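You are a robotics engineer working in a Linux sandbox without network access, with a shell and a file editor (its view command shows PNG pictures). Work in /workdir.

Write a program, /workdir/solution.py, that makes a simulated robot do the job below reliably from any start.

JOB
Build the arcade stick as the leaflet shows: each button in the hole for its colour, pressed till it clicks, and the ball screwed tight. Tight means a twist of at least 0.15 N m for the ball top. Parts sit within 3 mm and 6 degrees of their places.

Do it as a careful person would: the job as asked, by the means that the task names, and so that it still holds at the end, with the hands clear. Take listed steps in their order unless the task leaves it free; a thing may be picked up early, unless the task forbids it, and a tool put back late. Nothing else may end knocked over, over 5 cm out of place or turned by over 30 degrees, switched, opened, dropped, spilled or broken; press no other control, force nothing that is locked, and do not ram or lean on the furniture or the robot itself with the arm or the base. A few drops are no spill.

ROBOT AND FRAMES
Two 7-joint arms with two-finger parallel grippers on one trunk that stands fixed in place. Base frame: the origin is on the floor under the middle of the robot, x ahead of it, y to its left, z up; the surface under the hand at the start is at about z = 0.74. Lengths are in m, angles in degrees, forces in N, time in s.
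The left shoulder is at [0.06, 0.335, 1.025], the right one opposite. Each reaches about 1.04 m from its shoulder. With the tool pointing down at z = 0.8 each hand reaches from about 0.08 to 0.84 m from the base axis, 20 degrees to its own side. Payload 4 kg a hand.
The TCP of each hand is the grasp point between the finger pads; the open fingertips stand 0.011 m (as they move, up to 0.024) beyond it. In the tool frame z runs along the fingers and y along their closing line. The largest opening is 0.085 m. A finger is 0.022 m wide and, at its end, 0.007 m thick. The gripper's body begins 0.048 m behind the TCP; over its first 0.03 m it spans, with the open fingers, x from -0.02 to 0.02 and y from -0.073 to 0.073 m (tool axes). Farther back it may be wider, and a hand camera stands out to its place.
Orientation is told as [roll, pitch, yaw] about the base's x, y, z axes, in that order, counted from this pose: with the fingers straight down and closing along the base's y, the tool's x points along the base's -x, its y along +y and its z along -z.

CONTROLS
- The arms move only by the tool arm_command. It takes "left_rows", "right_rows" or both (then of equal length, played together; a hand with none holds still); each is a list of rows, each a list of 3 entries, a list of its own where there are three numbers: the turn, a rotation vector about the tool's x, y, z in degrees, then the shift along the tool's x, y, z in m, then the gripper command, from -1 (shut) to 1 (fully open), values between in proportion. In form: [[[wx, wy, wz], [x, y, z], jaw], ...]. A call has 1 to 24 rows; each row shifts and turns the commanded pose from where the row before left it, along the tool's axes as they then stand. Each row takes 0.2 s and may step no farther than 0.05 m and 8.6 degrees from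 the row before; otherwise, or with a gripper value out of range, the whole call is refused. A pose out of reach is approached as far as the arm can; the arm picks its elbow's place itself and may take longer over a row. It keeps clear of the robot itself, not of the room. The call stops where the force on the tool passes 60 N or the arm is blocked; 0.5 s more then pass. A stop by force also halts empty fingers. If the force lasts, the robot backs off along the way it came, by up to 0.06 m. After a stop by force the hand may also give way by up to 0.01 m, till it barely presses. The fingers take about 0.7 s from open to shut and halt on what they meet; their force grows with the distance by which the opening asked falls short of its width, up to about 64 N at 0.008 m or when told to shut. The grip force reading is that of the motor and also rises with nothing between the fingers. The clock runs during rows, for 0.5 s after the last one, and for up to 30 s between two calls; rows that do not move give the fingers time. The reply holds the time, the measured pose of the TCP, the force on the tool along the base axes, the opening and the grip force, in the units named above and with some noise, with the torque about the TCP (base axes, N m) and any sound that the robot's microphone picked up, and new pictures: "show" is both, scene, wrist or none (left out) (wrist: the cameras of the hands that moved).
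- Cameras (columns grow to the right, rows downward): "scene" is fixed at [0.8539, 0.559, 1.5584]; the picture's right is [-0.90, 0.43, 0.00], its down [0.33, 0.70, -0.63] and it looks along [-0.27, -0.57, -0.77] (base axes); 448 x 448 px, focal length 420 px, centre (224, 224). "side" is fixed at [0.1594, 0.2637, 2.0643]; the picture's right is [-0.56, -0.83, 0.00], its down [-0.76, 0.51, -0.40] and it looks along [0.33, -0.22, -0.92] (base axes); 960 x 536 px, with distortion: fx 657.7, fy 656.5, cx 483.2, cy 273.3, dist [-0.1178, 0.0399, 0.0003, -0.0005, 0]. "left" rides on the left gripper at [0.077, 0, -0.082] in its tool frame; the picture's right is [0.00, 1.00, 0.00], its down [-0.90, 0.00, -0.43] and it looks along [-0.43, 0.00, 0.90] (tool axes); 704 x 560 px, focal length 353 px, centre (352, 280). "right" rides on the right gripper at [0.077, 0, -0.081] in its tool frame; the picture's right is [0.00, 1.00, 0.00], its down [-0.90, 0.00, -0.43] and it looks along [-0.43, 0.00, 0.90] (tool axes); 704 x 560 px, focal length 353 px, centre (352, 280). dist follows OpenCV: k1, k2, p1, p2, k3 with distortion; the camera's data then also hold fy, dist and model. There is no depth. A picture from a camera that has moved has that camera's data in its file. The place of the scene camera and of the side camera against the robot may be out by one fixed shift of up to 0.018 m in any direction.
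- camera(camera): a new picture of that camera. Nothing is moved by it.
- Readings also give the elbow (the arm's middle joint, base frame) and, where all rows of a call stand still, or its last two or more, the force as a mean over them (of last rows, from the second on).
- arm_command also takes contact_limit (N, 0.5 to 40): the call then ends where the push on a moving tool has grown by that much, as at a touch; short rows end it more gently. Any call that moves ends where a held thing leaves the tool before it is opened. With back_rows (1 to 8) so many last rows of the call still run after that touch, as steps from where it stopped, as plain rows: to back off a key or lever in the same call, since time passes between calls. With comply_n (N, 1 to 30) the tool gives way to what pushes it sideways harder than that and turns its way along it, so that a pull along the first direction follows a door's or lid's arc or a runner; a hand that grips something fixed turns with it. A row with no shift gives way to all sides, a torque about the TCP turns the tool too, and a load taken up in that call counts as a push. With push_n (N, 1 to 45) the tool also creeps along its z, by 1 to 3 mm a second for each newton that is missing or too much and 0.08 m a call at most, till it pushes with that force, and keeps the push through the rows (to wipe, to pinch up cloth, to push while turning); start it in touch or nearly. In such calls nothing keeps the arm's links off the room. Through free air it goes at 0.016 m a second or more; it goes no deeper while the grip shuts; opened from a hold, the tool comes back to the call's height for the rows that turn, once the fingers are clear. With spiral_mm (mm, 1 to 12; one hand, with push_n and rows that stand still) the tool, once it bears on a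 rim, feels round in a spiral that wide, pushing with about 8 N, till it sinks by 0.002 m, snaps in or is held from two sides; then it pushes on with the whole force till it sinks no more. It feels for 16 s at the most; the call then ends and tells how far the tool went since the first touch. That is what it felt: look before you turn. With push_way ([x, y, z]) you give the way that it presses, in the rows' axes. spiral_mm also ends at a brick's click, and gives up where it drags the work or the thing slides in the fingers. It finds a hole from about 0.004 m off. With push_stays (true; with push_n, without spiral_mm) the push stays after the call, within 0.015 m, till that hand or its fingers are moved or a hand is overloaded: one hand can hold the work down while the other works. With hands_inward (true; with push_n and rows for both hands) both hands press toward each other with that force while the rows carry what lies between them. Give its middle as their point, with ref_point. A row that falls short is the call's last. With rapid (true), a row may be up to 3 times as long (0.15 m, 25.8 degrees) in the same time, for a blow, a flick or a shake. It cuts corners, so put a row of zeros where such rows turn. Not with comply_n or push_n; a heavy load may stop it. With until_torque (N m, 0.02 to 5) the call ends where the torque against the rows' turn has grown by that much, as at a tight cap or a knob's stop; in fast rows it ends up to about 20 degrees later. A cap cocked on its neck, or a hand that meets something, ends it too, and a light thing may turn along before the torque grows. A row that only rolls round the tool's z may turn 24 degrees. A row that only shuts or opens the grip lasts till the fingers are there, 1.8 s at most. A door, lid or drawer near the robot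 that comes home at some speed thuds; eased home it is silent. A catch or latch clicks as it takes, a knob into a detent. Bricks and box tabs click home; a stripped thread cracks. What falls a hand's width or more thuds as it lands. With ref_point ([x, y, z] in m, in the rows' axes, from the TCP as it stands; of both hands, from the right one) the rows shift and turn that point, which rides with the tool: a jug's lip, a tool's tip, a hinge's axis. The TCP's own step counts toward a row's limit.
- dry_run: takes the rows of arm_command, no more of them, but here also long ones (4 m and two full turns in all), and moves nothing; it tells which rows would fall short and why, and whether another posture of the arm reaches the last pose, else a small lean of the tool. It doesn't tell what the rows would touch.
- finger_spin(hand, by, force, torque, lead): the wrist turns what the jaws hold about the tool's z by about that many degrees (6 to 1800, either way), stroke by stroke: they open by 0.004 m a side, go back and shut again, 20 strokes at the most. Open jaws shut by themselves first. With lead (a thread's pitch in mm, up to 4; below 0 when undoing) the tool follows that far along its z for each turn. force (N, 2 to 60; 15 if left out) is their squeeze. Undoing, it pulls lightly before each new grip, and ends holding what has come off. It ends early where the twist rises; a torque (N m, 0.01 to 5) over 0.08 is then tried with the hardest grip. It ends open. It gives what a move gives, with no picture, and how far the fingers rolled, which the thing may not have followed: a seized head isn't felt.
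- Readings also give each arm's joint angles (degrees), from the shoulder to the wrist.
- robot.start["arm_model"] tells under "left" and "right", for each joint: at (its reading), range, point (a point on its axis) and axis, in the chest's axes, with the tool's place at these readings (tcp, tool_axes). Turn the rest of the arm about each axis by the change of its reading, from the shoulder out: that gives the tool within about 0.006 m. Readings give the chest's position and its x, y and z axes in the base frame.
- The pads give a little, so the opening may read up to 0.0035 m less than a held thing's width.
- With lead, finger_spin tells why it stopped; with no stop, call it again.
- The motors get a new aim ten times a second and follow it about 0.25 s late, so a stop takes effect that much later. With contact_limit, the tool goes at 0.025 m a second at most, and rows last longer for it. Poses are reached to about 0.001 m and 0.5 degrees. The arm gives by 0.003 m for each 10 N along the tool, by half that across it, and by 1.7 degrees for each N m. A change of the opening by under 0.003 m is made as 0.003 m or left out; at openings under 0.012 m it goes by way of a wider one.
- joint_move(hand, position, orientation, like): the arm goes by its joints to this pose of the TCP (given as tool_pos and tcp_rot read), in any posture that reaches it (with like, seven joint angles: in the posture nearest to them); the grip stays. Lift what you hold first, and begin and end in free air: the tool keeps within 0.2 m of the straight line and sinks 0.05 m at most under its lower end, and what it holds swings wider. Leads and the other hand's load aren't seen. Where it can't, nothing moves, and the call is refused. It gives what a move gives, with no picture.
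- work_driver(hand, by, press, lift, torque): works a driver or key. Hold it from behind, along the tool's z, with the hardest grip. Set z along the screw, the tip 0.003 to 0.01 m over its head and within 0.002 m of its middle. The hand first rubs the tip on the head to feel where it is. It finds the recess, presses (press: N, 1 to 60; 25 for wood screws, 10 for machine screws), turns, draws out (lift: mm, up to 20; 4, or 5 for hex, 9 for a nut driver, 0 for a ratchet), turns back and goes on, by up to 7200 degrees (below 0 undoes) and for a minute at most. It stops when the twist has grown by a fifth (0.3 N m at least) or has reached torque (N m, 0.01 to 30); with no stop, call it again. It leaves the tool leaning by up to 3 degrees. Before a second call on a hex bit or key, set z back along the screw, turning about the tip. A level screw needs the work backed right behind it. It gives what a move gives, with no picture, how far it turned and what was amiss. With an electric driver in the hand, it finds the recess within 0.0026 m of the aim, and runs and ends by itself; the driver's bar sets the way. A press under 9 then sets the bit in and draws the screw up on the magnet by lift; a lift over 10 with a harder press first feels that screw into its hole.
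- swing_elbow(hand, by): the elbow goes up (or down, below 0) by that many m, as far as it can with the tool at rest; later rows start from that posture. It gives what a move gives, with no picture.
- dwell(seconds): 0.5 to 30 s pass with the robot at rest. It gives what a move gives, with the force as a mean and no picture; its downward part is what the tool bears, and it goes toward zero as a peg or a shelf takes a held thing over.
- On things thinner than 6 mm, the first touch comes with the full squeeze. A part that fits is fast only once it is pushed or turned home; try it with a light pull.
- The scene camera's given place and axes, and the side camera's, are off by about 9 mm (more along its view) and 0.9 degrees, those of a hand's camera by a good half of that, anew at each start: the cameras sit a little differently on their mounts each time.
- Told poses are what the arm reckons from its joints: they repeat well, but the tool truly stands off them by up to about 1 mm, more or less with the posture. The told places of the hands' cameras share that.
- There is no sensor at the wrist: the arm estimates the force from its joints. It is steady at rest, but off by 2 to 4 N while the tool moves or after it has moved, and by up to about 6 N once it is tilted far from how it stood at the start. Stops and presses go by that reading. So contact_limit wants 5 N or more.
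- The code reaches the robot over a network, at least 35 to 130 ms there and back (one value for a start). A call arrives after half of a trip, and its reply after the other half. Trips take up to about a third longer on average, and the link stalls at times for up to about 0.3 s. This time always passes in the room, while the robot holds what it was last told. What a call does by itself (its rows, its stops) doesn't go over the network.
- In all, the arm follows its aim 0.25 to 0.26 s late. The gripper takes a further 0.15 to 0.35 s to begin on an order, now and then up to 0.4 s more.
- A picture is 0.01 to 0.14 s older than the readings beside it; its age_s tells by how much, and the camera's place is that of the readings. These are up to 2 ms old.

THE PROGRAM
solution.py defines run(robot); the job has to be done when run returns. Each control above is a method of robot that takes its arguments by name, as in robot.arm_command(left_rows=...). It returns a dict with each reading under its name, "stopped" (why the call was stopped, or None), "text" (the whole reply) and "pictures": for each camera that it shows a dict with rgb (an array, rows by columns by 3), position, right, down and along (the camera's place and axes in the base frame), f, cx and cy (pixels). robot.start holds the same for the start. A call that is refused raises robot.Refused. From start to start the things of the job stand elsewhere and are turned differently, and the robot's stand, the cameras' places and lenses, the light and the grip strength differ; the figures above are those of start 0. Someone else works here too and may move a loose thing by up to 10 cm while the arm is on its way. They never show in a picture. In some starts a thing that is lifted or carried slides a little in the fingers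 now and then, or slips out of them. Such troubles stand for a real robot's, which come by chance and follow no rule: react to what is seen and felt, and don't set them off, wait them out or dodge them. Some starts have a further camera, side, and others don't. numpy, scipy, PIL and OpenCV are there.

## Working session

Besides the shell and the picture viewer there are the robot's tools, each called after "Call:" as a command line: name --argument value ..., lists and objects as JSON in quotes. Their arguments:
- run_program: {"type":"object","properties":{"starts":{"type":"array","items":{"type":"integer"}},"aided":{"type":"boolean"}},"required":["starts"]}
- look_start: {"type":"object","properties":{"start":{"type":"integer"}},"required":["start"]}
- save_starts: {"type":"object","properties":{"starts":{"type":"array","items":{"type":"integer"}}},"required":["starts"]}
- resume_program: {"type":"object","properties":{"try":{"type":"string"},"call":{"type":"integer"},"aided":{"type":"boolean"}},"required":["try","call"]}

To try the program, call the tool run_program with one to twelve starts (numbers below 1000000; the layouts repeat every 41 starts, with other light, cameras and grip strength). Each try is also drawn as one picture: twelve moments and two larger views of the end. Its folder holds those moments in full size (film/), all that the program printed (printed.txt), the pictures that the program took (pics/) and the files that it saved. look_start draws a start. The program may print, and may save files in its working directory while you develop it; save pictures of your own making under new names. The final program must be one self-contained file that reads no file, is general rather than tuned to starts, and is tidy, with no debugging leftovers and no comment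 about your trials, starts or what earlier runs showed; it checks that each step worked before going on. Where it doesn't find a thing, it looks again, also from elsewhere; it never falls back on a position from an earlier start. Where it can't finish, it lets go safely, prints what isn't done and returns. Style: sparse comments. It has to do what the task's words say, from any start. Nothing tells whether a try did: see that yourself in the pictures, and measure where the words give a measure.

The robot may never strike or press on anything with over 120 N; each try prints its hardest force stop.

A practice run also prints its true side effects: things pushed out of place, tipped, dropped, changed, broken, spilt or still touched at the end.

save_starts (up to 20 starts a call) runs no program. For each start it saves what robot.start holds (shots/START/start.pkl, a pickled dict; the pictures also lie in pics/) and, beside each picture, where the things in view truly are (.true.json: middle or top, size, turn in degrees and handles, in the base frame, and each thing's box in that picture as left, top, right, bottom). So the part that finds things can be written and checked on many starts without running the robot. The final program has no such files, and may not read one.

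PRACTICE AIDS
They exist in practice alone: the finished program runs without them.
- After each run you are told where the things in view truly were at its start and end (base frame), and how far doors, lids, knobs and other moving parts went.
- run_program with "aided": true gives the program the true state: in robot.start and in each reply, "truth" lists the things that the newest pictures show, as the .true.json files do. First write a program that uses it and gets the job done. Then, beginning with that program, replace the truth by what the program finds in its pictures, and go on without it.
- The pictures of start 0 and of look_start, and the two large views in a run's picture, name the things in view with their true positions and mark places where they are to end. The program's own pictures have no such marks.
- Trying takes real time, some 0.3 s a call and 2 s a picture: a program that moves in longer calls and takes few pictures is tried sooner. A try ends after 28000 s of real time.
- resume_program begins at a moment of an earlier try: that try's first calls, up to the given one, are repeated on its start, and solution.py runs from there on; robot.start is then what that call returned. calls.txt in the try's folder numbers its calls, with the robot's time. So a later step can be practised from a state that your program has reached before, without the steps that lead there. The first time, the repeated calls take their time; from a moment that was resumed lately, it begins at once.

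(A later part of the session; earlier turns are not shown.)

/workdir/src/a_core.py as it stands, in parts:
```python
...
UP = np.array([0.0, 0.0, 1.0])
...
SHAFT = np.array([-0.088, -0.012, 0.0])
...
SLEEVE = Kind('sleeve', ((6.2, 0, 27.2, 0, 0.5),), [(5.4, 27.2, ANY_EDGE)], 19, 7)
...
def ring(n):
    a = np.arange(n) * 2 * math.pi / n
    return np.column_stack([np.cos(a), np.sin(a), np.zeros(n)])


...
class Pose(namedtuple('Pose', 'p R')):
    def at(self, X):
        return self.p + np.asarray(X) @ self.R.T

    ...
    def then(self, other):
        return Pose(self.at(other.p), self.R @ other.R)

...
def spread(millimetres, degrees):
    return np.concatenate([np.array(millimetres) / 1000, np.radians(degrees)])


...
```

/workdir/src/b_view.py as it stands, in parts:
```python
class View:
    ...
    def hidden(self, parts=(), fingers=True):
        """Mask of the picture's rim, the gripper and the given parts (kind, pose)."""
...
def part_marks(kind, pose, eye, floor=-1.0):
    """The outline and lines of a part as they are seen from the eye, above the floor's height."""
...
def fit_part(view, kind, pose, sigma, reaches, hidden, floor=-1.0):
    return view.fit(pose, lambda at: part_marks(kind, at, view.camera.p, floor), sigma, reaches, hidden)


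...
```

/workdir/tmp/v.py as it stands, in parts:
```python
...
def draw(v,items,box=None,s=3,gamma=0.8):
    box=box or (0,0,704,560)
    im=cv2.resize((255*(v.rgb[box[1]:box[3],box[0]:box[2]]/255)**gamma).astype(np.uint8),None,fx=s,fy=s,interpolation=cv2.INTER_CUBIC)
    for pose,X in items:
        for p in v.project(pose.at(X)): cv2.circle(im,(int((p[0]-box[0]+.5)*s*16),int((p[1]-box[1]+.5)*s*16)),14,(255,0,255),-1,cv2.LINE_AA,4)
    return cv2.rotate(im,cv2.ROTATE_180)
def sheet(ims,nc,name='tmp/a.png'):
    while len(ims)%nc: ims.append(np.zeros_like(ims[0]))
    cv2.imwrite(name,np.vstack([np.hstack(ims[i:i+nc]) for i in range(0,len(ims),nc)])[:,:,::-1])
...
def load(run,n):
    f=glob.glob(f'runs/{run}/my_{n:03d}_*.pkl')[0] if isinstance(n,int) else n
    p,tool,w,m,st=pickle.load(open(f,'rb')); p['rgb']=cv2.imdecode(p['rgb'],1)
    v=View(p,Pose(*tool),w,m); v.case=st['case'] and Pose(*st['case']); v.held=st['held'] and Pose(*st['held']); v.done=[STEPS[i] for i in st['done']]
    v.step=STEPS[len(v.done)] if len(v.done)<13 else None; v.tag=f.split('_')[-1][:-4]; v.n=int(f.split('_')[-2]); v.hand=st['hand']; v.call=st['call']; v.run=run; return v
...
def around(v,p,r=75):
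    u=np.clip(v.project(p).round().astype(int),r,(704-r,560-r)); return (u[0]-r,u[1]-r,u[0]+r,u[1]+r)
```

```bash
cd /workdir && cat src/d_job.py; cat tmp/v.py
```

```text
Step = namedtuple('Step', 'kind colour hole hand')
STEPS = ([Step(SMALL, 'white', 8, 'left'), Step(SMALL, 'orange', 9, 'left')]
         + [Step(BIG, colour, hole, 'right') for hole, colour in
            enumerate(('blue', 'yellow', 'green', 'red', 'green', 'red', 'blue', 'yellow'))]
         + [Step(SLEEVE, 'black', None, 'left'), Step(WASHER, 'black', None, 'left'), Step(BALL, 'red', None, 'left')])

# Height of a part's foot over the panel once it is in place.
SEATS = {BIG: -0.0174, SMALL: -0.0174, SLEEVE: 0.0, WASHER: 0.0, BALL: 0.027}
POST = Kind('shaft', ((4.5, 0, 1000 * SHAFT_HEIGHT, 0, 0),), [], 0, 0)

Plan = namedtuple('Plan', 'cost part tilt pick_yaw place_yaw')


class Job:
    def __init__(self, robot):
        self.robot = robot
        self.arms = {name: Arm(robot, name) for name in ('left', 'right')}
        self.case = None
        self.done = []
        self.held = None

    def seat(self, step, above=0.0):
        place = SHAFT if step.hole is None else HOLES[step.hole]
        return self.case.at(place) + UP * (SEATS[step.kind] + step.kind.foot + above)

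    def fitted(self):
        return [(POST, Pose(self.case.at(SHAFT), np.eye(3)))] + [
            (step.kind, Pose(self.seat(step), np.eye(3))) for step in self.done]

    # Looking

    def find_case(self, arm):
        for x, y in ((0.65, 0.05), (0.62, -0.05), (0.62, 0.15), (0.75, 0.05), (0.52, 0.05)):
            arm.travel(arm.vantage(np.array([x, y, PANEL_Z]), 0.25, 35))
            view = arm.look('case')
            case, share = fit_case(view, search_case(view), [step.hole for step in self.done], view.hidden())
            note('case', case.p, heading(case.R[:, 0]), share)  #DEV
            if share > 0.55:
                self.case = levelled(case)
                return
        raise Trouble('the case was not found')

    def calibrate(self, arm):
        for _ in range(3):
            views = []
            for height, twist in ((0.2, 20), (0.13, 75), (0.15, 135), (0.11, 25)):
                arm.travel(arm.vantage(self.case.p, height, twist))
                views.append(arm.look('calib'))
            mount, case, share = calibrate(views, self.case)
            if share > 0.75:
                offset = Pose(finger_offset(views), np.eye(3))
                arm.mount, arm.offset, arm.aim, self.case = mount, offset, arm.aim.then(offset), case
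                note('calib', case.p, heading(case.R[:, 0]), share, mount[:3] * 1000, np.degrees(mount[3:]), offset.p * 1000, DEV['fingers'])  #DEV
                return
            self.find_case(arm)
        raise Trouble('the panel could not be measured')

    def track_case(self, view, parts=()):
        hidden = view.hidden(self.fitted() + list(parts))
        case, share = fit_case(view, self.case, [step.hole for step in self.done], hidden)
        note('  track', (case.p - self.case.p) * 1000, share)  #DEV
        if share < 0.5:
            raise Trouble('the case is not where it was')
        self.case = case

    def loose_parts(self, view, hand):
        wanted = {(step.kind, step.colour) for step in STEPS if step.hand == hand and step not in self.done}
        found = []
        for kind, colour in wanted:
            level = TRAY_Z + kind.foot + (0.012 if kind is WASHER else 0)
            found += spot(view, kind, colour, level, self.case)
        parts = []
        for part in sorted(found, key=lambda part: -part.score):
            if all(norm(part.pose.p[:2] - other.pose.p[:2]) > 0.022 for other in parts):
                parts.append(part)
        return parts

    # Planning

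    def room(self, step, tool):
        """How far the tool can go down from this pose, with room to let go."""
        points = tool.at(np.vstack([gripper_points(step.kind.width + extra) for extra in (0, 0.004)]))
        sideways, upward = gaps(points, [(k, p) for k, p in self.fitted() if step.hole is not None or k in (BIG, SMALL)], self.case)
        return upward[sideways < 0.001].min(initial=1.0) - 0.001

    def plan(self, arm, step, part, others):
        kind, seat = step.kind, self.seat(step)
        fingers = gripper_points(kind.width + SPARE)
        plans = []
        for tilt in range(0, 41, 4):
            picks, places = [], []
            for k, yaw in enumerate(arm.yaws(part.pose.p)):
                tool = gripping(kind, part.pose.p, yaw, tilt)
                if arm.reaches(at_carry_height(tool)):
                    clear = np.maximum(*gaps(tool.at(fingers), others + self.fitted(), self.case)).min()
                    picks.append((3000 * max(0, 0.004 - clear) + 0.05 * k, yaw))
            for k, yaw in enumerate(arm.yaws(seat)):
                tool = gripping(kind, seat, yaw, tilt)
                if arm.reaches(at_carry_height(tool)):
                    short = -self.room(step, tool) if step.hole is not None else 0
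                    places.append((80000 * max(0, short - 0.006) ** 2 + 0.05 * k, yaw))
            if picks and places:
                plans.append(Plan(min(picks)[0] + min(places)[0] + 0.12 * tilt, part, tilt, min(picks)[1], min(places)[1]))
        return plans

    # Handling

    def fetch(self, arm, step):
        kind = step.kind
        arm.opening = OPEN
        for dx, dy, height in ((0, 0, 0.19), (0.05, 0.05, 0.15), (-0.05, -0.05, 0.15), (0, 0.08, 0.25)):
            arm.travel(arm.vantage(np.array([0.66 + dx, arm.side * (0.3 + dy) + 0.03, TRAY_Z]), height))
            parts = self.loose_parts(arm.look('survey'), arm.name)
            note('  seen', ' '.join('%s/%s(%.3f,%.3f)%.2f' % (p.kind.name[:3], p.colour[:3], *p.pose.p[:2], p.score) for p in parts))  #DEV
            plans = [plan for part in parts if (part.kind, part.colour) == step[:2]
                     for plan in self.plan(arm, step, part, [(p.kind, p.pose) for p in parts if p is not part])]
            if plans:
                break
        else:
            raise Trouble('it was not found within reach')
        plan = min(plans, key=lambda plan: plan.cost)
        point = plan.part.pose.p
        note('  plan', plan.cost, plan.tilt, plan.pick_yaw, plan.place_yaw)  #DEV
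        arm.opening = kind.width + SPARE
        arm.travel(at_carry_height(gripping(kind, point, plan.pick_yaw, plan.tilt)))
        near = [part for part in spot(arm.look('pre'), kind, step.colour, point[2], self.case)
                if norm(part.pose.p - point) < 0.008]
        if not near:
            raise Trouble('it is no longer where it was')
        note('  near', (near[0].pose.p - point) * 1000, near[0].score)  #DEV
        part = Pose(near[0].pose.p, attitude(plan.pick_yaw))
        tool = gripping(kind, part.p, plan.pick_yaw, plan.tilt)
        arm.move(tool.shifted(UP * 0.03), step=0.025)
        arm.trim()
        if not arm.attempt(tool, step=0.005, contact_limit=8):
            raise Trouble('the fingers met something')
        arm.grip(kind.width - SQUEEZE)
        note('  grip', arm.width, arm.reading('gripper_force'), arm.reading('wrist_force'))  #DEV
        self.held = arm.pose.inverse().then(part)
        self.check_hold(arm, kind)
        arm.move(arm.aim.shifted(UP * 0.024), step=0.008)
        arm.rise(CARRY_Z)
        self.check_hold(arm, kind)
        return plan

    def check_hold(self, arm, kind):
        if abs(arm.width - kind.width) > 0.0035:
            self.held = None
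            raise Trouble('it is not between the fingers')

    def measure_held(self, view, kind, floor=-1.0):
        hidden = view.hidden(fingers=False)
        sigma = spread((2, 1, 2), (0.5, 6 if kind is not BALL else 0.01, 0.01))
        part, share = fit_part(view, kind, view.tool.then(self.held), sigma, (6, 3, 2, 1.5), hidden, floor)
        change = view.tool.then(self.held).inverse().then(part)
        note('  held', change.p * 1000, Rotation.from_matrix(change.R).as_rotvec(degrees=True)[:2], share)  #DEV
        self.held = view.tool.inverse().then(part)
        return part

    def holding(self, step, yaw, foot):
        """The tool's pose that has the held part upright over its place, its foot this high over the panel."""
        return Pose(self.seat(step, foot - SEATS[step.kind]), attitude(yaw)).then(self.held.inverse())

    def insert(self, arm, step, yaw):
        kind = step.kind
        rim = SHAFT_HEIGHT if step.hole is None else 0.0
        arm.move(at_carry_height(self.holding(step, yaw, rim)))
        self.check_hold(arm, kind)
        view = arm.look('high')
        self.track_case(view, [(kind, self.measure_held(view, kind))])
        for _ in range(4):
            arm.move(self.holding(step, yaw, rim + 0.008), step=0.015)
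            view = arm.look('low')
            self.track_case(view, [(kind, self.measure_held(view, kind))])
            errors = []  #DEV
            for height in (0.005, 0.003, 0.0012):
                arm.move(self.holding(step, yaw, rim + height))
                errors.append((arm.pose.then(self.held).at(-kind.foot * UP) - self.seat(step, rim + height - SEATS[kind] - kind.foot)) * 1000)  #DEV
                arm.trim()
            lowest = max(rim - self.room(step, self.holding(step, yaw, rim)), SEATS[kind] + 0.002)
            free = arm.attempt(self.holding(step, yaw, lowest), step=0.003, contact_limit=7)
            view = arm.look('in')
            self.check_hold(arm, kind)
            part = self.measure_held(view, kind, self.case.p[2] if step.hole is not None else -1)
            foot = part.at(kind.stack[0, 0] * ring(12) - kind.foot * UP)[:, 2].max() - self.case.p[2]
            note('  err', *errors); note('  in', free, 'lowest', lowest * 1000, 'foot', foot * 1000, (part.p - self.seat(step)) * 1000, arm.reading('wrist_force'))  #DEV
            if kind is BALL or foot < (-0.0025 if step.hole is not None else 0.02):
                return
        raise Trouble('it did not go in')

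    def release(self, arm, kind):
        arm.grip(kind.width + 0.004)
        self.held = None
        arm.move(arm.aim.shifted(UP * 0.03), step=0.01)

    def press(self, arm, step):
        cap = self.seat(step) + UP * step.kind.top
        yaw = arm.yaws(cap)[0]
        for tilt in range(0, 41, 4):
            R = attitude(yaw, tilt) @ DOWNWARD
            corner = np.array([0.009 if tilt else 0, 0, tip_reach(0)])
            tool = Pose(cap - R @ corner, R)
            if arm.reaches(tool.shifted(UP * 0.045)):
                break
        arm.opening = 0.0
        arm.move(tool.shifted(UP * 0.04))
        view = arm.look('placed')
        self.track_case(view, [(step.kind, Pose(self.seat(step), R @ DOWNWARD))])
        part, share = fit_part(view, step.kind, Pose(self.seat(step), np.eye(3)), spread((0.5, 0.5, 3), (3, 3, 0.01)),
                               (8, 4, 2, 1.5), view.hidden(), self.case.p[2] + 0.0005)
        note('  placed', (part.p - self.seat(step)) * 1000, lean(part.R[:, 2]), share, arm.sounds)  #DEV
        arm.move(tool.shifted(UP * 0.015), step=0.015)
        arm.attempt(tool.shifted(-UP * 0.004), step=0.003, contact_limit=6)
        rest = arm.force
        log = []  #DEV
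        touch = arm.pose  #DEV
        for _ in range(12):
            push = arm.force - rest
            if any('snap' in sound for sound in arm.sounds) or push[2] > 48:
                break
            arm.attempt(arm.aim.shifted(push * (0.0002, 0.0002, 0) - UP * 0.005), step=0.003)
            log.append((arm.force - rest).round().astype(int).tolist() + [round(float(arm.pose.p[2] - tool.p[2]) * 1000, 1)])  #DEV
        note('  press', tilt, (touch.p - tool.p) * 1000, log, arm.sounds)  #DEV
        arm.move(tool.shifted(UP * 0.04), step=0.01)

    def screw(self, arm, step):
        """Turns the ball about the shaft stroke by stroke; the tool leans only as far as the reach needs."""
        centre = self.seat(step, 0.002)
        bearing = arm.bearing(centre)

        def stroke(tilt, half):
            turned = [attitude(bearing + yaw, tilt) @ attitude(arm.side * (half + 22)) @ DOWNWARD
                      for yaw in np.arange(half, -half - 1, -7.5)]
            return [Pose(centre - R @ (0, 0, tip_reach(BALL.width) - 0.008), R) for R in turned]

        choices = [stroke(tilt, 52.5 if tilt < 10 else 37.5) for tilt in range(0, 41, 4)]
        poses = next((way for way in choices if all(arm.reaches(pose) for pose in way)), choices[-1])
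        note('  strokes', len(poses), lean(-poses[0].R[:, 2]))  #DEV
        self.held = None
        arm.grip(BALL.width + SPARE)
        for _ in range(40):
            arm.move(*[Pose(centre - R @ (0, 0, tip_reach(BALL.width) - 0.008), R) for R in arm.turns_to(poses[0].R)])
            arm.grip(BALL.width - 0.004)
            t0 = arm.reading('wrist_torque')  #DEV
            free = arm.attempt(*[pose.shifted(-0.002 * UP) for pose in poses[1:]], until_torque=0.3)
            note('  stroke', free, t0, arm.reading('wrist_torque'), arm.force, arm.reading('gripper_force'), (arm.pose.at((0, 0, tip_reach(BALL.width) - 0.008)) - centre) * 1000, heading(arm.pose.R[:, 1]), arm.sounds)  #DEV
            if not free:
                dev_twist(self, arm, centre)  #DEV
            arm.grip(BALL.width + SPARE)
            note('    open', arm.reading('wrist_torque'))  #DEV
            if not free:
                return
        raise Trouble('the ball did not come tight')

    def build(self):
        left, right = self.arms['left'], self.arms['right']
        right.park()
        STEPS[:] = dev_steps(STEPS)  #DEV
        self.find_case(left)
        self.calibrate(left)
        active, measured = left, [left]
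        for step in STEPS:
            arm = self.arms[step.hand]
            if arm is not active:
                active.park()
                active = arm
            if arm not in measured:
                self.calibrate(arm)
                measured.append(arm)
            for _ in range(3):
                try:
                    note('STEP', step.kind.name, step.colour, step.hole, 't', arm.reply['clock'], 'call', DEV['calls'])  #DEV
                    plan = self.fetch(arm, step)
                    arm.sounds.clear()
                    self.insert(arm, step, plan.place_yaw)
                    if step.kind is BALL:
                        self.screw(arm, step)
                    else:
                        self.release(arm, step.kind)
                    if step.hole is not None:
                        self.press(arm, step)
                    self.done.append(step)
                    break
                except Trouble as trouble:
                    note('TROUBLE', trouble)  #DEV
                    arm.rise(CARRY_Z)
                    if self.held is not None:
                        raise
        active.park()


def run(robot):
    job = Job(robot)
    DEV['job'] = job  #DEV
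    try:
        job.build()
    except Trouble as trouble:
        print('Not done:', trouble)
import pickle,sys,time,json,glob
DEV={}
exec(open('/workdir/src/a_core.py').read()); exec(open('/workdir/src/b_view.py').read())
np.set_printoptions(precision=2,suppress=True,linewidth=170)
def tool_of(l,h): return Pose(np.array(l[h+'_tool_pos']),Rotation.from_euler('xyz',l[h+'_tcp_rot'],degrees=True).as_matrix()@DOWNWARD)
def old(run,name,h,mount=np.zeros(6)):
    p,l,t=pickle.load(open(f'runs/{run}/my_{name}.pkl','rb'))
    v=View(p,tool_of(l,h),l[h+'_width'],mount); v.truth=t; return v
def shot(s,h):
    l=pickle.load(open(f'shots/{s}/start.pkl','rb')); v=View(l['pictures'][h],tool_of(l,h),l[h+'_width'],np.zeros(6))
    v.truth=json.load(open(f'shots/{s}/pics/000_{h}.true.json'))['things']; return v
def draw(v,items,box=None,s=3,gamma=0.8):
    box=box or (0,0,704,560)
    im=cv2.resize((255*(v.rgb[box[1]:box[3],box[0]:box[2]]/255)**gamma).astype(np.uint8),None,fx=s,fy=s,interpolation=cv2.INTER_CUBIC)
    for pose,X in items:
        for p in v.project(pose.at(X)): cv2.circle(im,(int((p[0]-box[0]+.5)*s*16),int((p[1]-box[1]+.5)*s*16)),14,(255,0,255),-1,cv2.LINE_AA,4)
    return cv2.rotate(im,cv2.ROTATE_180)
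def sheet(ims,nc,name='tmp/a.png'):
    while len(ims)%nc: ims.append(np.zeros_like(ims[0]))
    cv2.imwrite(name,np.vstack([np.hstack(ims[i:i+nc]) for i in range(0,len(ims),nc)])[:,:,::-1])
exec(open('/workdir/src/c_arm.py').read()); exec(open('/workdir/src/d_job.py').read())
def note(*a): print(*a)
def load(run,n):
    f=glob.glob(f'runs/{run}/my_{n:03d}_*.pkl')[0] if isinstance(n,int) else n
    p,tool,w,m,st=pickle.load(open(f,'rb')); p['rgb']=cv2.imdecode(p['rgb'],1)
    v=View(p,Pose(*tool),w,m); v.case=st['case'] and Pose(*st['case']); v.held=st['held'] and Pose(*st['held']); v.done=[STEPS[i] for i in st['done']]
    v.step=STEPS[len(v.done)] if len(v.done)<13 else None; v.tag=f.split('_')[-1][:-4]; v.n=int(f.split('_')[-2]); v.hand=st['hand']; v.call=st['call']; v.run=run; return v
def views(run,*tags): return [load(run,f) for f in sorted(glob.glob(f'runs/{run}/my_[0-9]*.pkl')) if f.split('_')[-1][:-4] in tags]
def around(v,p,r=75):
    u=np.clip(v.project(p).round().astype(int),r,(704-r,560-r)); return (u[0]-r,u[1]-r,u[0]+r,u[1]+r)
```

```bash
cd /workdir && sed -n 18,70p runs/009_start3/my_calls.txt | cut -c1-330; echo; sed -n 26,45p runs/009_start11/my_calls.txt | cut -c1-330; cat runs/009_start3/printed.txt | tail -5; ls runs/009_start3
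```

```text
25 33.2 l [0.6425, 0.356, 0.7805] [0.1, -0.2, 21.6] e [-0.22  0.44 -0.24] F [-1.7, 1.0, 1.3] [-0.21, -0.11, 0.04] w 0.02 0.0 [-1.6, 52.3, 2.0, 75.3, -1.9, 52.3, 162.3] [0.3931, 0.345, 1.2819] []
26 34.6 l [0.6425, 0.3559, 0.7808] [0.1, -0.2, 21.6] e [-0.22  0.34  0.06] F [-1.6, 1.1, 1.4] [-0.23, -0.1, 0.04] w 0.012 33.3 [-1.6, 52.3, 2.0, 75.3, -1.9, 52.3, 162.3] [0.3931, 0.345, 1.2819] []
27 36.0 l [0.6431, 0.3558, 0.8054] [0.0, -0.2, 21.6] e [0.38 0.24 0.66] F [-1.3, 2.7, -0.4] [-0.32, -0.09, -0.05] w 0.012 32.9 [-0.9, 50.3, 3.3, 74.3, -3.0, 55.3, 163.0] [0.384, 0.34, 1.293] []
28 37.5 l [0.642, 0.3557, 0.8834] [0.0, -0.2, 21.7] e [-0.72  0.14  0.14] F [-0.4, 0.7, 1.2] [-0.05, -0.1, 0.06] w 0.012 32.3 [-1.4, 44.6, 2.5, 70.0, -1.8, 65.3, 162.2] [0.3561, 0.342, 1.324] []
29 40.3 l [0.4701, -0.0314, 0.8819] [0.1, -0.3, -22.2] e [-1.83  1.24 -1.37] F [-1.2, 1.3, -0.3] [-0.13, -0.18, 0.02] w 0.012 32.1 [36.8, 40.7, -8.1, 79.0, 6.3, 60.5, 156.2] [0.282, 0.171, 1.3451] []
30 41.3 l [0.4705, -0.0318, 0.883] [-0.1, -0.3, -22.1] e [-1.43  0.83 -0.26] F [-1.0, 1.2, -0.4] [-0.11, -0.14, 0.02] w 0.012 32.3 [36.7, 40.6, -8.2, 78.9, 6.2, 60.5, 156.2] [0.282, 0.171, 1.3451] []
32 42.3 l [0.4757, -0.0328, 0.8707] [0.2, 3.3, -22.5] e [-0.44  0.72  0.12] F [-0.7, 1.4, -1.0] [-0.02, -0.03, 0.01] w 0.012 32.9 [35.9, 44.4, -8.7, 73.9, 5.6, 65.3, 157.7] [0.301, 0.1619, 1.3259] []
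33 43.3 l [0.4754, -0.0329, 0.8708] [0.3, 3.3, -22.5] e [-0.73  0.63  0.22] F [-0.6, 1.3, -0.9] [0.0, -0.03, 0.02] w 0.012 32.7 [36.0, 44.4, -8.6, 74.0, 5.7, 65.2, 157.6] [0.301, 0.1619, 1.3259] []
35 44.5 l [0.4765, -0.034, 0.8645] [0.2, 4.1, -22.5] e [-1.22  0.21 -0.39] F [-0.6, 0.1, -0.6] [0.27, 0.23, 0.09] w 0.012 32.8 [35.8, 45.6, -8.8, 72.9, 5.5, 65.9, 157.9] [0.3061, 0.1589, 1.3198] []
36 45.3 l [0.4765, -0.0341, 0.8636] [0.2, 4.3, -22.5] e [-1.22  0.11  0.71] F [-5.4, 1.8, 1.8] [0.3, 0.0, 0.13] w 0.012 32.1 [35.8, 45.8, -8.8, 72.7, 5.5, 66.1, 157.9] [0.3069, 0.1581, 1.3191] []
37 46.1 l [0.4765, -0.0342, 0.8617] [0.5, 4.4, -22.2] e [-1.21  0.    0.61] F [-6.7, 1.1, 1.4] [0.41, 0.08, 0.11] w 0.012 32.1 [36.1, 46.0, -8.6, 72.6, 5.7, 66.1, 157.4] [0.3069, 0.156, 1.3178] []
38 47.4 l [0.4759, -0.0339, 0.858] [0.3, 4.4, -22.2] e [-1.81  0.3  32.11] F [-5.7, 1.6, 2.0] [0.12, -0.17, 0.05] w 0.012 32.7 [35.8, 46.2, -8.9, 73.1, 5.6, 65.4, 157.5] [0.3091, 0.1568, 1.3171] ["stopped in row 3 (left hand): the force on the tool changed by as much as was asked; the commanded pose now lies on the row's line, a
39 48.4 l [0.4759, -0.0339, 0.858] [0.3, 4.3, -22.3] e [-0.  0. -0.] F [-6.4, 2.2, 3.6] [0.19, 0.15, 0.07] w 0.012 32.7 [35.8, 46.1, -8.9, 73.2, 5.8, 65.3, 157.5] [0.3091, 0.1568, 1.3171] []
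41 49.5 l [0.4773, -0.0341, 0.8668] [0.0, 2.6, -22.2] e [-0.39  0.22 -0.68] F [-7.7, 2.9, 1.8] [0.02, -0.02, -0.08] w 0.012 33.2 [35.8, 44.5, -9.0, 74.7, 6.0, 63.8, 157.1] [0.3021, 0.162, 1.3259] []
42 50.5 l [0.4802, -0.0344, 0.8674] [0.0, 2.2, -22.2] e [ 2.51 -0.08 -0.08] F [-0.8, 0.4, -1.7] [0.01, 0.06, -0.1] w 0.012 32.7 [35.7, 44.5, -8.9, 74.5, 6.1, 63.7, 157.2] [0.3019, 0.1631, 1.326] []
44 51.5 l [0.4799, -0.0345, 0.8669] [0.2, 0.8, -22.1] e [ 1.91 -0.12  3.03] F [-2.0, 2.1, 7.5] [0.13, 0.03, -0.05] w 0.012 32.9 [36.1, 43.6, -8.7, 76.3, 6.7, 61.4, 156.5] [0.2969, 0.1641, 1.3302] []
45 52.3 l [0.4799, -0.0346, 0.8669] [0.2, 0.7, -22.1] e [ 1.91 -0.22  5.03] F [-2.5, 3.0, 13.3] [0.18, 0.12, -0.05] w 0.012 32.0 [36.0, 43.6, -8.7, 76.4, 6.7, 61.2, 156.4] [0.2969, 0.1641, 1.3302] []
46 53.2 l [0.4807, -0.0348, 0.8667] [0.1, 0.3, -22.1] e [ 2.71 -0.42  6.63] F [0.7, 3.8, 16.6] [-0.1, 0.26, -0.01] w 0.012 32.7 [36.0, 43.4, -8.7, 76.8, 6.8, 60.6, 156.3] [0.2969, 0.165, 1.3311] []
47 54.7 l [0.4859, -0.0367, 0.8603] [0.0, -0.5, -22.1] e [ 7.91 -2.32 35.43] F [-2.0, 0.4, 1.3] [0.09, 0.01, -0.07] w 0.012 28.6 [35.9, 43.9, -8.9, 77.1, 7.4, 59.1, 156.0] [0.2989, 0.1641, 1.328] ["stopped in row 5 (left hand): the force on the tool changed by as much as was asked; the commanded pose now lies on the row's line, 
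48 55.8 l [0.4856, -0.0368, 0.8601] [0.0, -0.5, -22.1] e [-0.3 -0.1 -0.2] F [-1.5, 0.0, 1.9] [0.15, 0.07, -0.07] w 0.012 28.3 [35.9, 43.9, -8.9, 77.1, 7.4, 59.0, 156.0] [0.299, 0.1638, 1.3289] []
50 56.7 l [0.4783, -0.0341, 0.8659] [0.0, -1.3, -22.1] e [-0.47  0.24 -0.25] F [-1.0, -0.7, 0.8] [0.39, 0.09, -0.19] w 0.012 28.4 [36.2, 42.2, -8.9, 79.4, 7.7, 57.7, 155.4] [0.2912, 0.1679, 1.337] []
51 57.8 l [0.4784, -0.0344, 0.8661] [0.0, -1.2, -22.1] e [-0.37 -0.06 -0.05] F [-1.5, -0.3, 1.5] [0.33, 0.02, -0.17] w 0.012 27.3 [36.2, 42.3, -8.9, 79.3, 7.6, 57.9, 155.3] [0.2912, 0.1679, 1.337] []
53 58.8 l [0.478, -0.0339, 0.8647] [0.0, -3.5, -22.1] e [0.25 0.25 1.12] F [0.1, 0.9, 1.7] [0.18, -0.02, -0.03] w 0.012 28.1 [36.6, 40.9, -8.6, 82.4, 8.5, 54.0, 154.3] [0.2838, 0.171, 1.3429] []
54 59.6 l [0.4776, -0.035, 0.8615] [0.1, -3.6, -22.1] e [-0.15 -0.85 -0.08] F [0.6, 0.6, 0.5] [-0.12, -0.11, -0.08] w 0.012 28.5 [36.8, 41.2, -8.5, 82.6, 8.6, 53.5, 154.1] [0.2841, 0.169, 1.342] []
55 60.5 l [0.4782, -0.0342, 0.8592] [0.1, -3.6, -22.1] e [ 0.45 -0.05 -0.58] F [2.8, -0.9, 1.6] [0.08, 0.18, -0.05] w 0.012 28.1 [36.7, 41.3, -8.5, 82.8, 8.7, 53.1, 154.1] [0.2849, 0.1691, 1.341] []
56 61.9 l [0.4782, -0.0344, 0.8563] [0.0, -3.6, -22.1] e [ 0.45 -0.25 31.72] F [1.3, -0.6, 0.0] [-0.01, 0.03, -0.04] w 0.012 28.4 [36.6, 41.6, -8.7, 82.9, 8.9, 52.8, 154.0] [0.2868, 0.168, 1.34] ["stopped in row 4 (left hand): the force on the tool changed by as much as was asked; the commanded pose now lies on the row's line, a
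57 63.0 l [0.478, -0.034, 0.8565] [0.1, -3.7, -22.1] e [-0.2  0.4  0.2] F [1.7, -0.8, -0.7] [0.05, -0.11, -0.02] w 0.012 28.8 [36.6, 41.5, -8.7, 83.1, 8.9, 52.6, 153.9] [0.2861, 0.169, 1.3409] []
59 64.1 l [0.478, -0.0337, 0.8648] [0.1, -3.7, -22.6] e [-0.23  0.6  -0.26] F [-0.8, 1.7, 1.8] [-0.03, -0.19, -0.03] w 0.012 28.1 [36.4, 40.8, -9.0, 82.6, 9.0, 53.8, 154.4] [0.284, 0.172, 1.3439] []
60 65.1 l [0.478, -0.0341, 0.8646] [0.1, -3.7, -22.6] e [-0.23  0.2  -0.46] F [-1.2, 1.9, 1.3] [-0.05, -0.16, -0.03] w 0.012 27.8 [36.4, 40.9, -9.0, 82.6, 9.0, 53.8, 154.4] [0.2841, 0.1709, 1.3441] []
62 66.1 l [0.478, -0.0339, 0.8626] [-0.3, -4.1, -22.5] e [ 0.11  0.16 -0.51] F [-0.9, 1.2, -1.2] [-0.04, 0.06, 0.08] w 0.012 28.5 [36.1, 40.7, -9.2, 83.4, 9.0, 52.6, 154.4] [0.2838, 0.173, 1.3441] []
63 66.9 l [0.4773, -0.0343, 0.8612] [0.1, -4.5, -22.1] e [-0.58 -0.25  0.08] F [-1.4, -0.1, -0.6] [0.05, -0.1, 0.15] w 0.012 28.8 [36.8, 40.7, -8.7, 83.8, 9.3, 52.1, 153.4] [0.2822, 0.1711, 1.3451] []
64 67.7 l [0.4773, -0.0342, 0.8589] [0.1, -4.4, -22.1] e [-0.58 -0.15 -0.42] F [-1.8, -0.9, 0.0] [0.14, -0.14, 0.19] w 0.012 28.0 [36.8, 40.9, -8.7, 83.8, 9.4, 51.9, 153.4] [0.283, 0.17, 1.344] []
65 69.2 l [0.4778, -0.0343, 0.8559] [0.1, -4.4, -22.1] e [-0.08 -0.25 31.78] F [-0.6, 0.8, 0.7] [-0.11, -0.07, 0.01] w 0.012 28.2 [36.7, 41.2, -8.9, 83.9, 9.6, 51.6, 153.2] [0.285, 0.1689, 1.3422] ["stopped in row 4 (left hand): the force on the tool changed by as much as was asked; the commanded pose now lies on the row's line,
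66 70.2 l [0.4776, -0.0338, 0.8562] [0.0, -4.5, -22.1] e [-0.2  0.5  0.3] F [0.4, -0.1, -0.4] [-0.17, -0.01, -0.02] w 0.012 28.7 [36.6, 41.0, -8.9, 84.2, 9.6, 51.3, 153.2] [0.2839, 0.1699, 1.3429] []
68 71.6 l [0.4776, -0.0336, 0.8831] [0.1, -4.4, -22.1] e [-0.1   0.45 -0.2 ] F [-2.5, 1.0, 0.2] [-0.02, -0.33, -0.07] w 0.012 28.1 [36.2, 39.1, -9.6, 82.3, 9.4, 55.3, 153.5] [0.2771, 0.178, 1.352] []

35 43.3 l [0.7446, -0.0239, 0.8735] [-0.1, -15.7, -7.3] e [ 0.83 -0.79  0.7 ] F [0.6, -0.8, 2.5] [0.1, 0.24, 0.13] w 0.012 34.8 [23.4, 66.7, -28.1, 31.1, 33.9, 71.9, 148.2] [0.416, 0.1829, 1.194] []
36 44.1 l [0.7441, -0.0226, 0.8701] [-0.4, -15.3, -7.2] e [ 0.32  0.51 -0.7 ] F [0.9, -0.5, 2.0] [0.07, 0.24, 0.13] w 0.012 34.9 [23.1, 67.0, -28.3, 31.1, 33.6, 71.8, 148.4] [0.4181, 0.1841, 1.1921] []
37 44.9 l [0.744, -0.0228, 0.8695] [-0.4, -15.3, -7.2] e [0.22 0.31 0.5 ] F [0.9, -0.4, 1.6] [0.07, 0.23, 0.13] w 0.012 34.7 [23.1, 67.0, -28.3, 31.2, 33.7, 71.7, 148.3] [0.4181, 0.1841, 1.1921] []
38 46.9 l [0.7435, -0.0233, 0.8579] [-0.4, -15.3, -7.2] e [-0.28 -0.19 24.1 ] F [0.3, 1.0, 1.8] [-0.16, 0.26, 0.05] w 0.012 34.6 [22.9, 67.4, -28.1, 32.5, 33.7, 70.2, 147.8] [0.419, 0.1851, 1.1889] ["stopped in row 7 (left hand): the force on the tool changed by as much as was asked; the commanded pose now lies on the row's line
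39 47.9 l [0.7436, -0.0235, 0.8585] [-0.4, -15.3, -7.2] e [ 0.1 -0.2  0.6] F [0.9, 0.6, 1.8] [-0.17, 0.24, 0.04] w 0.012 34.4 [22.9, 67.3, -28.1, 32.5, 33.7, 70.2, 147.8] [0.4189, 0.185, 1.1899] []
41 49.1 l [0.7443, -0.0233, 0.8759] [-0.1, -15.7, -6.8] e [0.13 0.03 0.36] F [-0.4, -0.4, 0.8] [0.03, 0.0, -0.05] w 0.012 35.1 [23.5, 66.6, -27.8, 30.9, 33.7, 72.2, 147.9] [0.4161, 0.182, 1.195] []
42 50.1 l [0.7443, -0.0232, 0.8756] [-0.1, -15.7, -6.8] e [0.13 0.13 0.06] F [-0.3, -0.4, 1.1] [0.02, 0.01, -0.05] w 0.012 35.0 [23.5, 66.6, -27.8, 30.9, 33.7, 72.1, 147.8] [0.4161, 0.182, 1.195] []
44 51.1 l [0.7441, -0.0232, 0.873] [0.0, -15.7, -7.3] e [ 0.2  -0.03  0.1 ] F [0.2, -0.2, 1.3] [-0.01, 0.09, 0.05] w 0.012 35.5 [23.3, 66.7, -27.9, 31.3, 33.7, 71.8, 148.2] [0.416, 0.1831, 1.1941] []
45 52.0 l [0.7443, -0.0229, 0.8708] [-0.4, -15.3, -7.2] e [ 0.4   0.27 -0.1 ] F [-0.2, -0.9, 0.5] [0.15, 0.0, 0.11] w 0.012 35.0 [23.1, 67.0, -28.2, 30.8, 33.4, 72.0, 148.5] [0.4169, 0.1839, 1.1919] []
46 52.8 l [0.7435, -0.0233, 0.8695] [-0.4, -15.3, -7.2] e [-0.4  -0.13  0.4 ] F [-0.4, -2.0, 1.8] [0.3, 0.07, 0.16] w 0.012 34.5 [23.1, 66.9, -28.1, 31.2, 33.5, 71.7, 148.4] [0.4169, 0.1839, 1.1919] []
47 54.8 l [0.7435, -0.0231, 0.8582] [-0.4, -15.3, -7.2] e [-0.4   0.07 24.3 ] F [-0.5, -0.6, 1.7] [0.07, 0.1, 0.15] w 0.012 34.4 [23.0, 67.4, -27.9, 32.5, 33.5, 70.2, 147.9] [0.4189, 0.1851, 1.189] ["stopped in row 7 (left hand): the force on the tool changed by as much as was asked; the commanded pose now lies on the row's line
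48 55.8 l [0.7434, -0.0232, 0.8585] [0.0, -15.7, -7.3] e [-0.09 -0.1   0.31] F [0.9, -0.4, 1.8] [-0.04, 0.25, 0.11] w 0.012 34.7 [23.1, 67.0, -27.6, 33.2, 33.8, 69.7, 147.4] [0.4181, 0.1839, 1.192] []
50 57.0 l [0.7443, -0.0235, 0.8753] [0.0, -15.6, -6.8] e [-0.4  -0.6  -0.27] F [-1.8, 0.2, 1.9] [-0.04, -0.12, 0.14] w 0.012 35.3 [23.6, 66.7, -27.6, 30.6, 33.5, 72.4, 148.0] [0.416, 0.1821, 1.1938] []
51 58.0 l [0.7445, -0.0232, 0.8752] [0.0, -15.7, -6.8] e [-0.2  -0.3  -0.37] F [-1.7, 0.2, 2.1] [-0.04, -0.1, 0.14] w 0.012 34.9 [23.5, 66.7, -27.6, 30.6, 33.5, 72.3, 148.0] [0.416, 0.1821, 1.1938] []
53 59.1 l [0.7443, -0.0234, 0.874] [-0.5, -16.0, -7.2] e [ 0.54 -0.16  1.25] F [-1.3, -0.7, 0.2] [0.01, -0.11, 0.12] w 0.012 34.7 [23.0, 66.1, -27.9, 32.5, 33.5, 70.7, 147.9] [0.4151, 0.1862, 1.198] []
54 60.0 l [0.744, -0.0232, 0.8704] [-0.5, -16.0, -7.2] e [ 0.24  0.04 -0.35] F [-0.8, 0.5, 0.8] [-0.17, -0.09, 0.1] w 0.012 34.8 [22.9, 66.1, -27.8, 33.1, 33.5, 70.2, 147.7] [0.416, 0.1861, 1.1981] []
55 60.8 l [0.7434, -0.0231, 0.8683] [0.0, -15.6, -7.4] e [-0.36  0.15 -0.65] F [-1.1, -0.2, 0.9] [-0.1, -0.06, 0.14] w 0.012 34.5 [23.3, 66.7, -27.6, 32.0, 33.6, 71.1, 148.0] [0.416, 0.183, 1.194] []
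56 62.9 l [0.7442, -0.0232, 0.8589] [0.0, -15.6, -7.3] e [ 0.44  0.05 25.15] F [-1.3, -0.3, 1.3] [0.09, 0.08, 0.18] w 0.012 34.7 [23.1, 67.1, -27.4, 32.9, 33.6, 69.9, 147.6] [0.4181, 0.184, 1.191] ["stopped in row 7 (left hand): the force on the tool changed by as much as was asked; the commanded pose now lies on the row's line,
57 63.9 l [0.7444, -0.0233, 0.8591] [0.0, -15.7, -7.3] e [ 0.2 -0.1  0.2] F [-0.7, -0.7, 0.9] [0.06, 0.05, 0.2] w 0.012 34.9 [23.1, 67.1, -27.4, 32.9, 33.7, 69.8, 147.6] [0.4181, 0.184, 1.191] []
59 65.2 l [0.7428, -0.0231, 0.8756] [-0.4, -16.0, -6.7] e [-1.24 -0.01 -0.42] F [-0.7, -0.4, 0.9] [0.09, -0.01, 0.22] w 0.012 35.2 [23.1, 65.8, -27.5, 32.9, 33.3, 70.7, 147.3] [0.414, 0.1852, 1.1999] []
Not done: it did not go in
calls.txt
film
film.png
my_001_case.pkl
my_002_calib.pkl
my_003_calib.pkl
my_004_calib.pkl
my_005_calib.pkl
my_006_survey.pkl
my_007_pre.pkl
my_008_high.pkl
my_009_low.pkl
my_010_in.pkl
my_011_low.pkl
my_012_in.pkl
my_013_low.pkl
my_014_in.pkl
my_015_low.pkl
my_016_in.pkl
my_calls.txt
my_log.txt
pics
printed.txt
solution.py
```

```bash
cd /workdir && cat > tmp/s1.py <<'E'
exec(open('tmp/v.py').read())
ims=[]
for run in ('009_start3','009_start11'):
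  for n in (8,9,10,16):
    v=load(run,n); pose=v.tool.then(v.held)
    part,share=fit_part(v,SLEEVE,pose,spread((2,1,2),(0.5,6,0.01)),(6,3,2,1.5),v.hidden(fingers=False))
    X=part_marks(SLEEVE,part,v.camera.p)[0]
    post=np.vstack([0.003*ring(24)+0.036*UP,0.0045*ring(24)+0.027*UP])
    ims.append(draw(v,[(part,X[::2]),(Pose(v.case.at(SHAFT),np.eye(3)),post)],around(v,part.p-0.012*UP,80),s=3,gamma=0.5))
sheet(ims,4)
E
python tmp/s1.py
```

```text
(no output)
```

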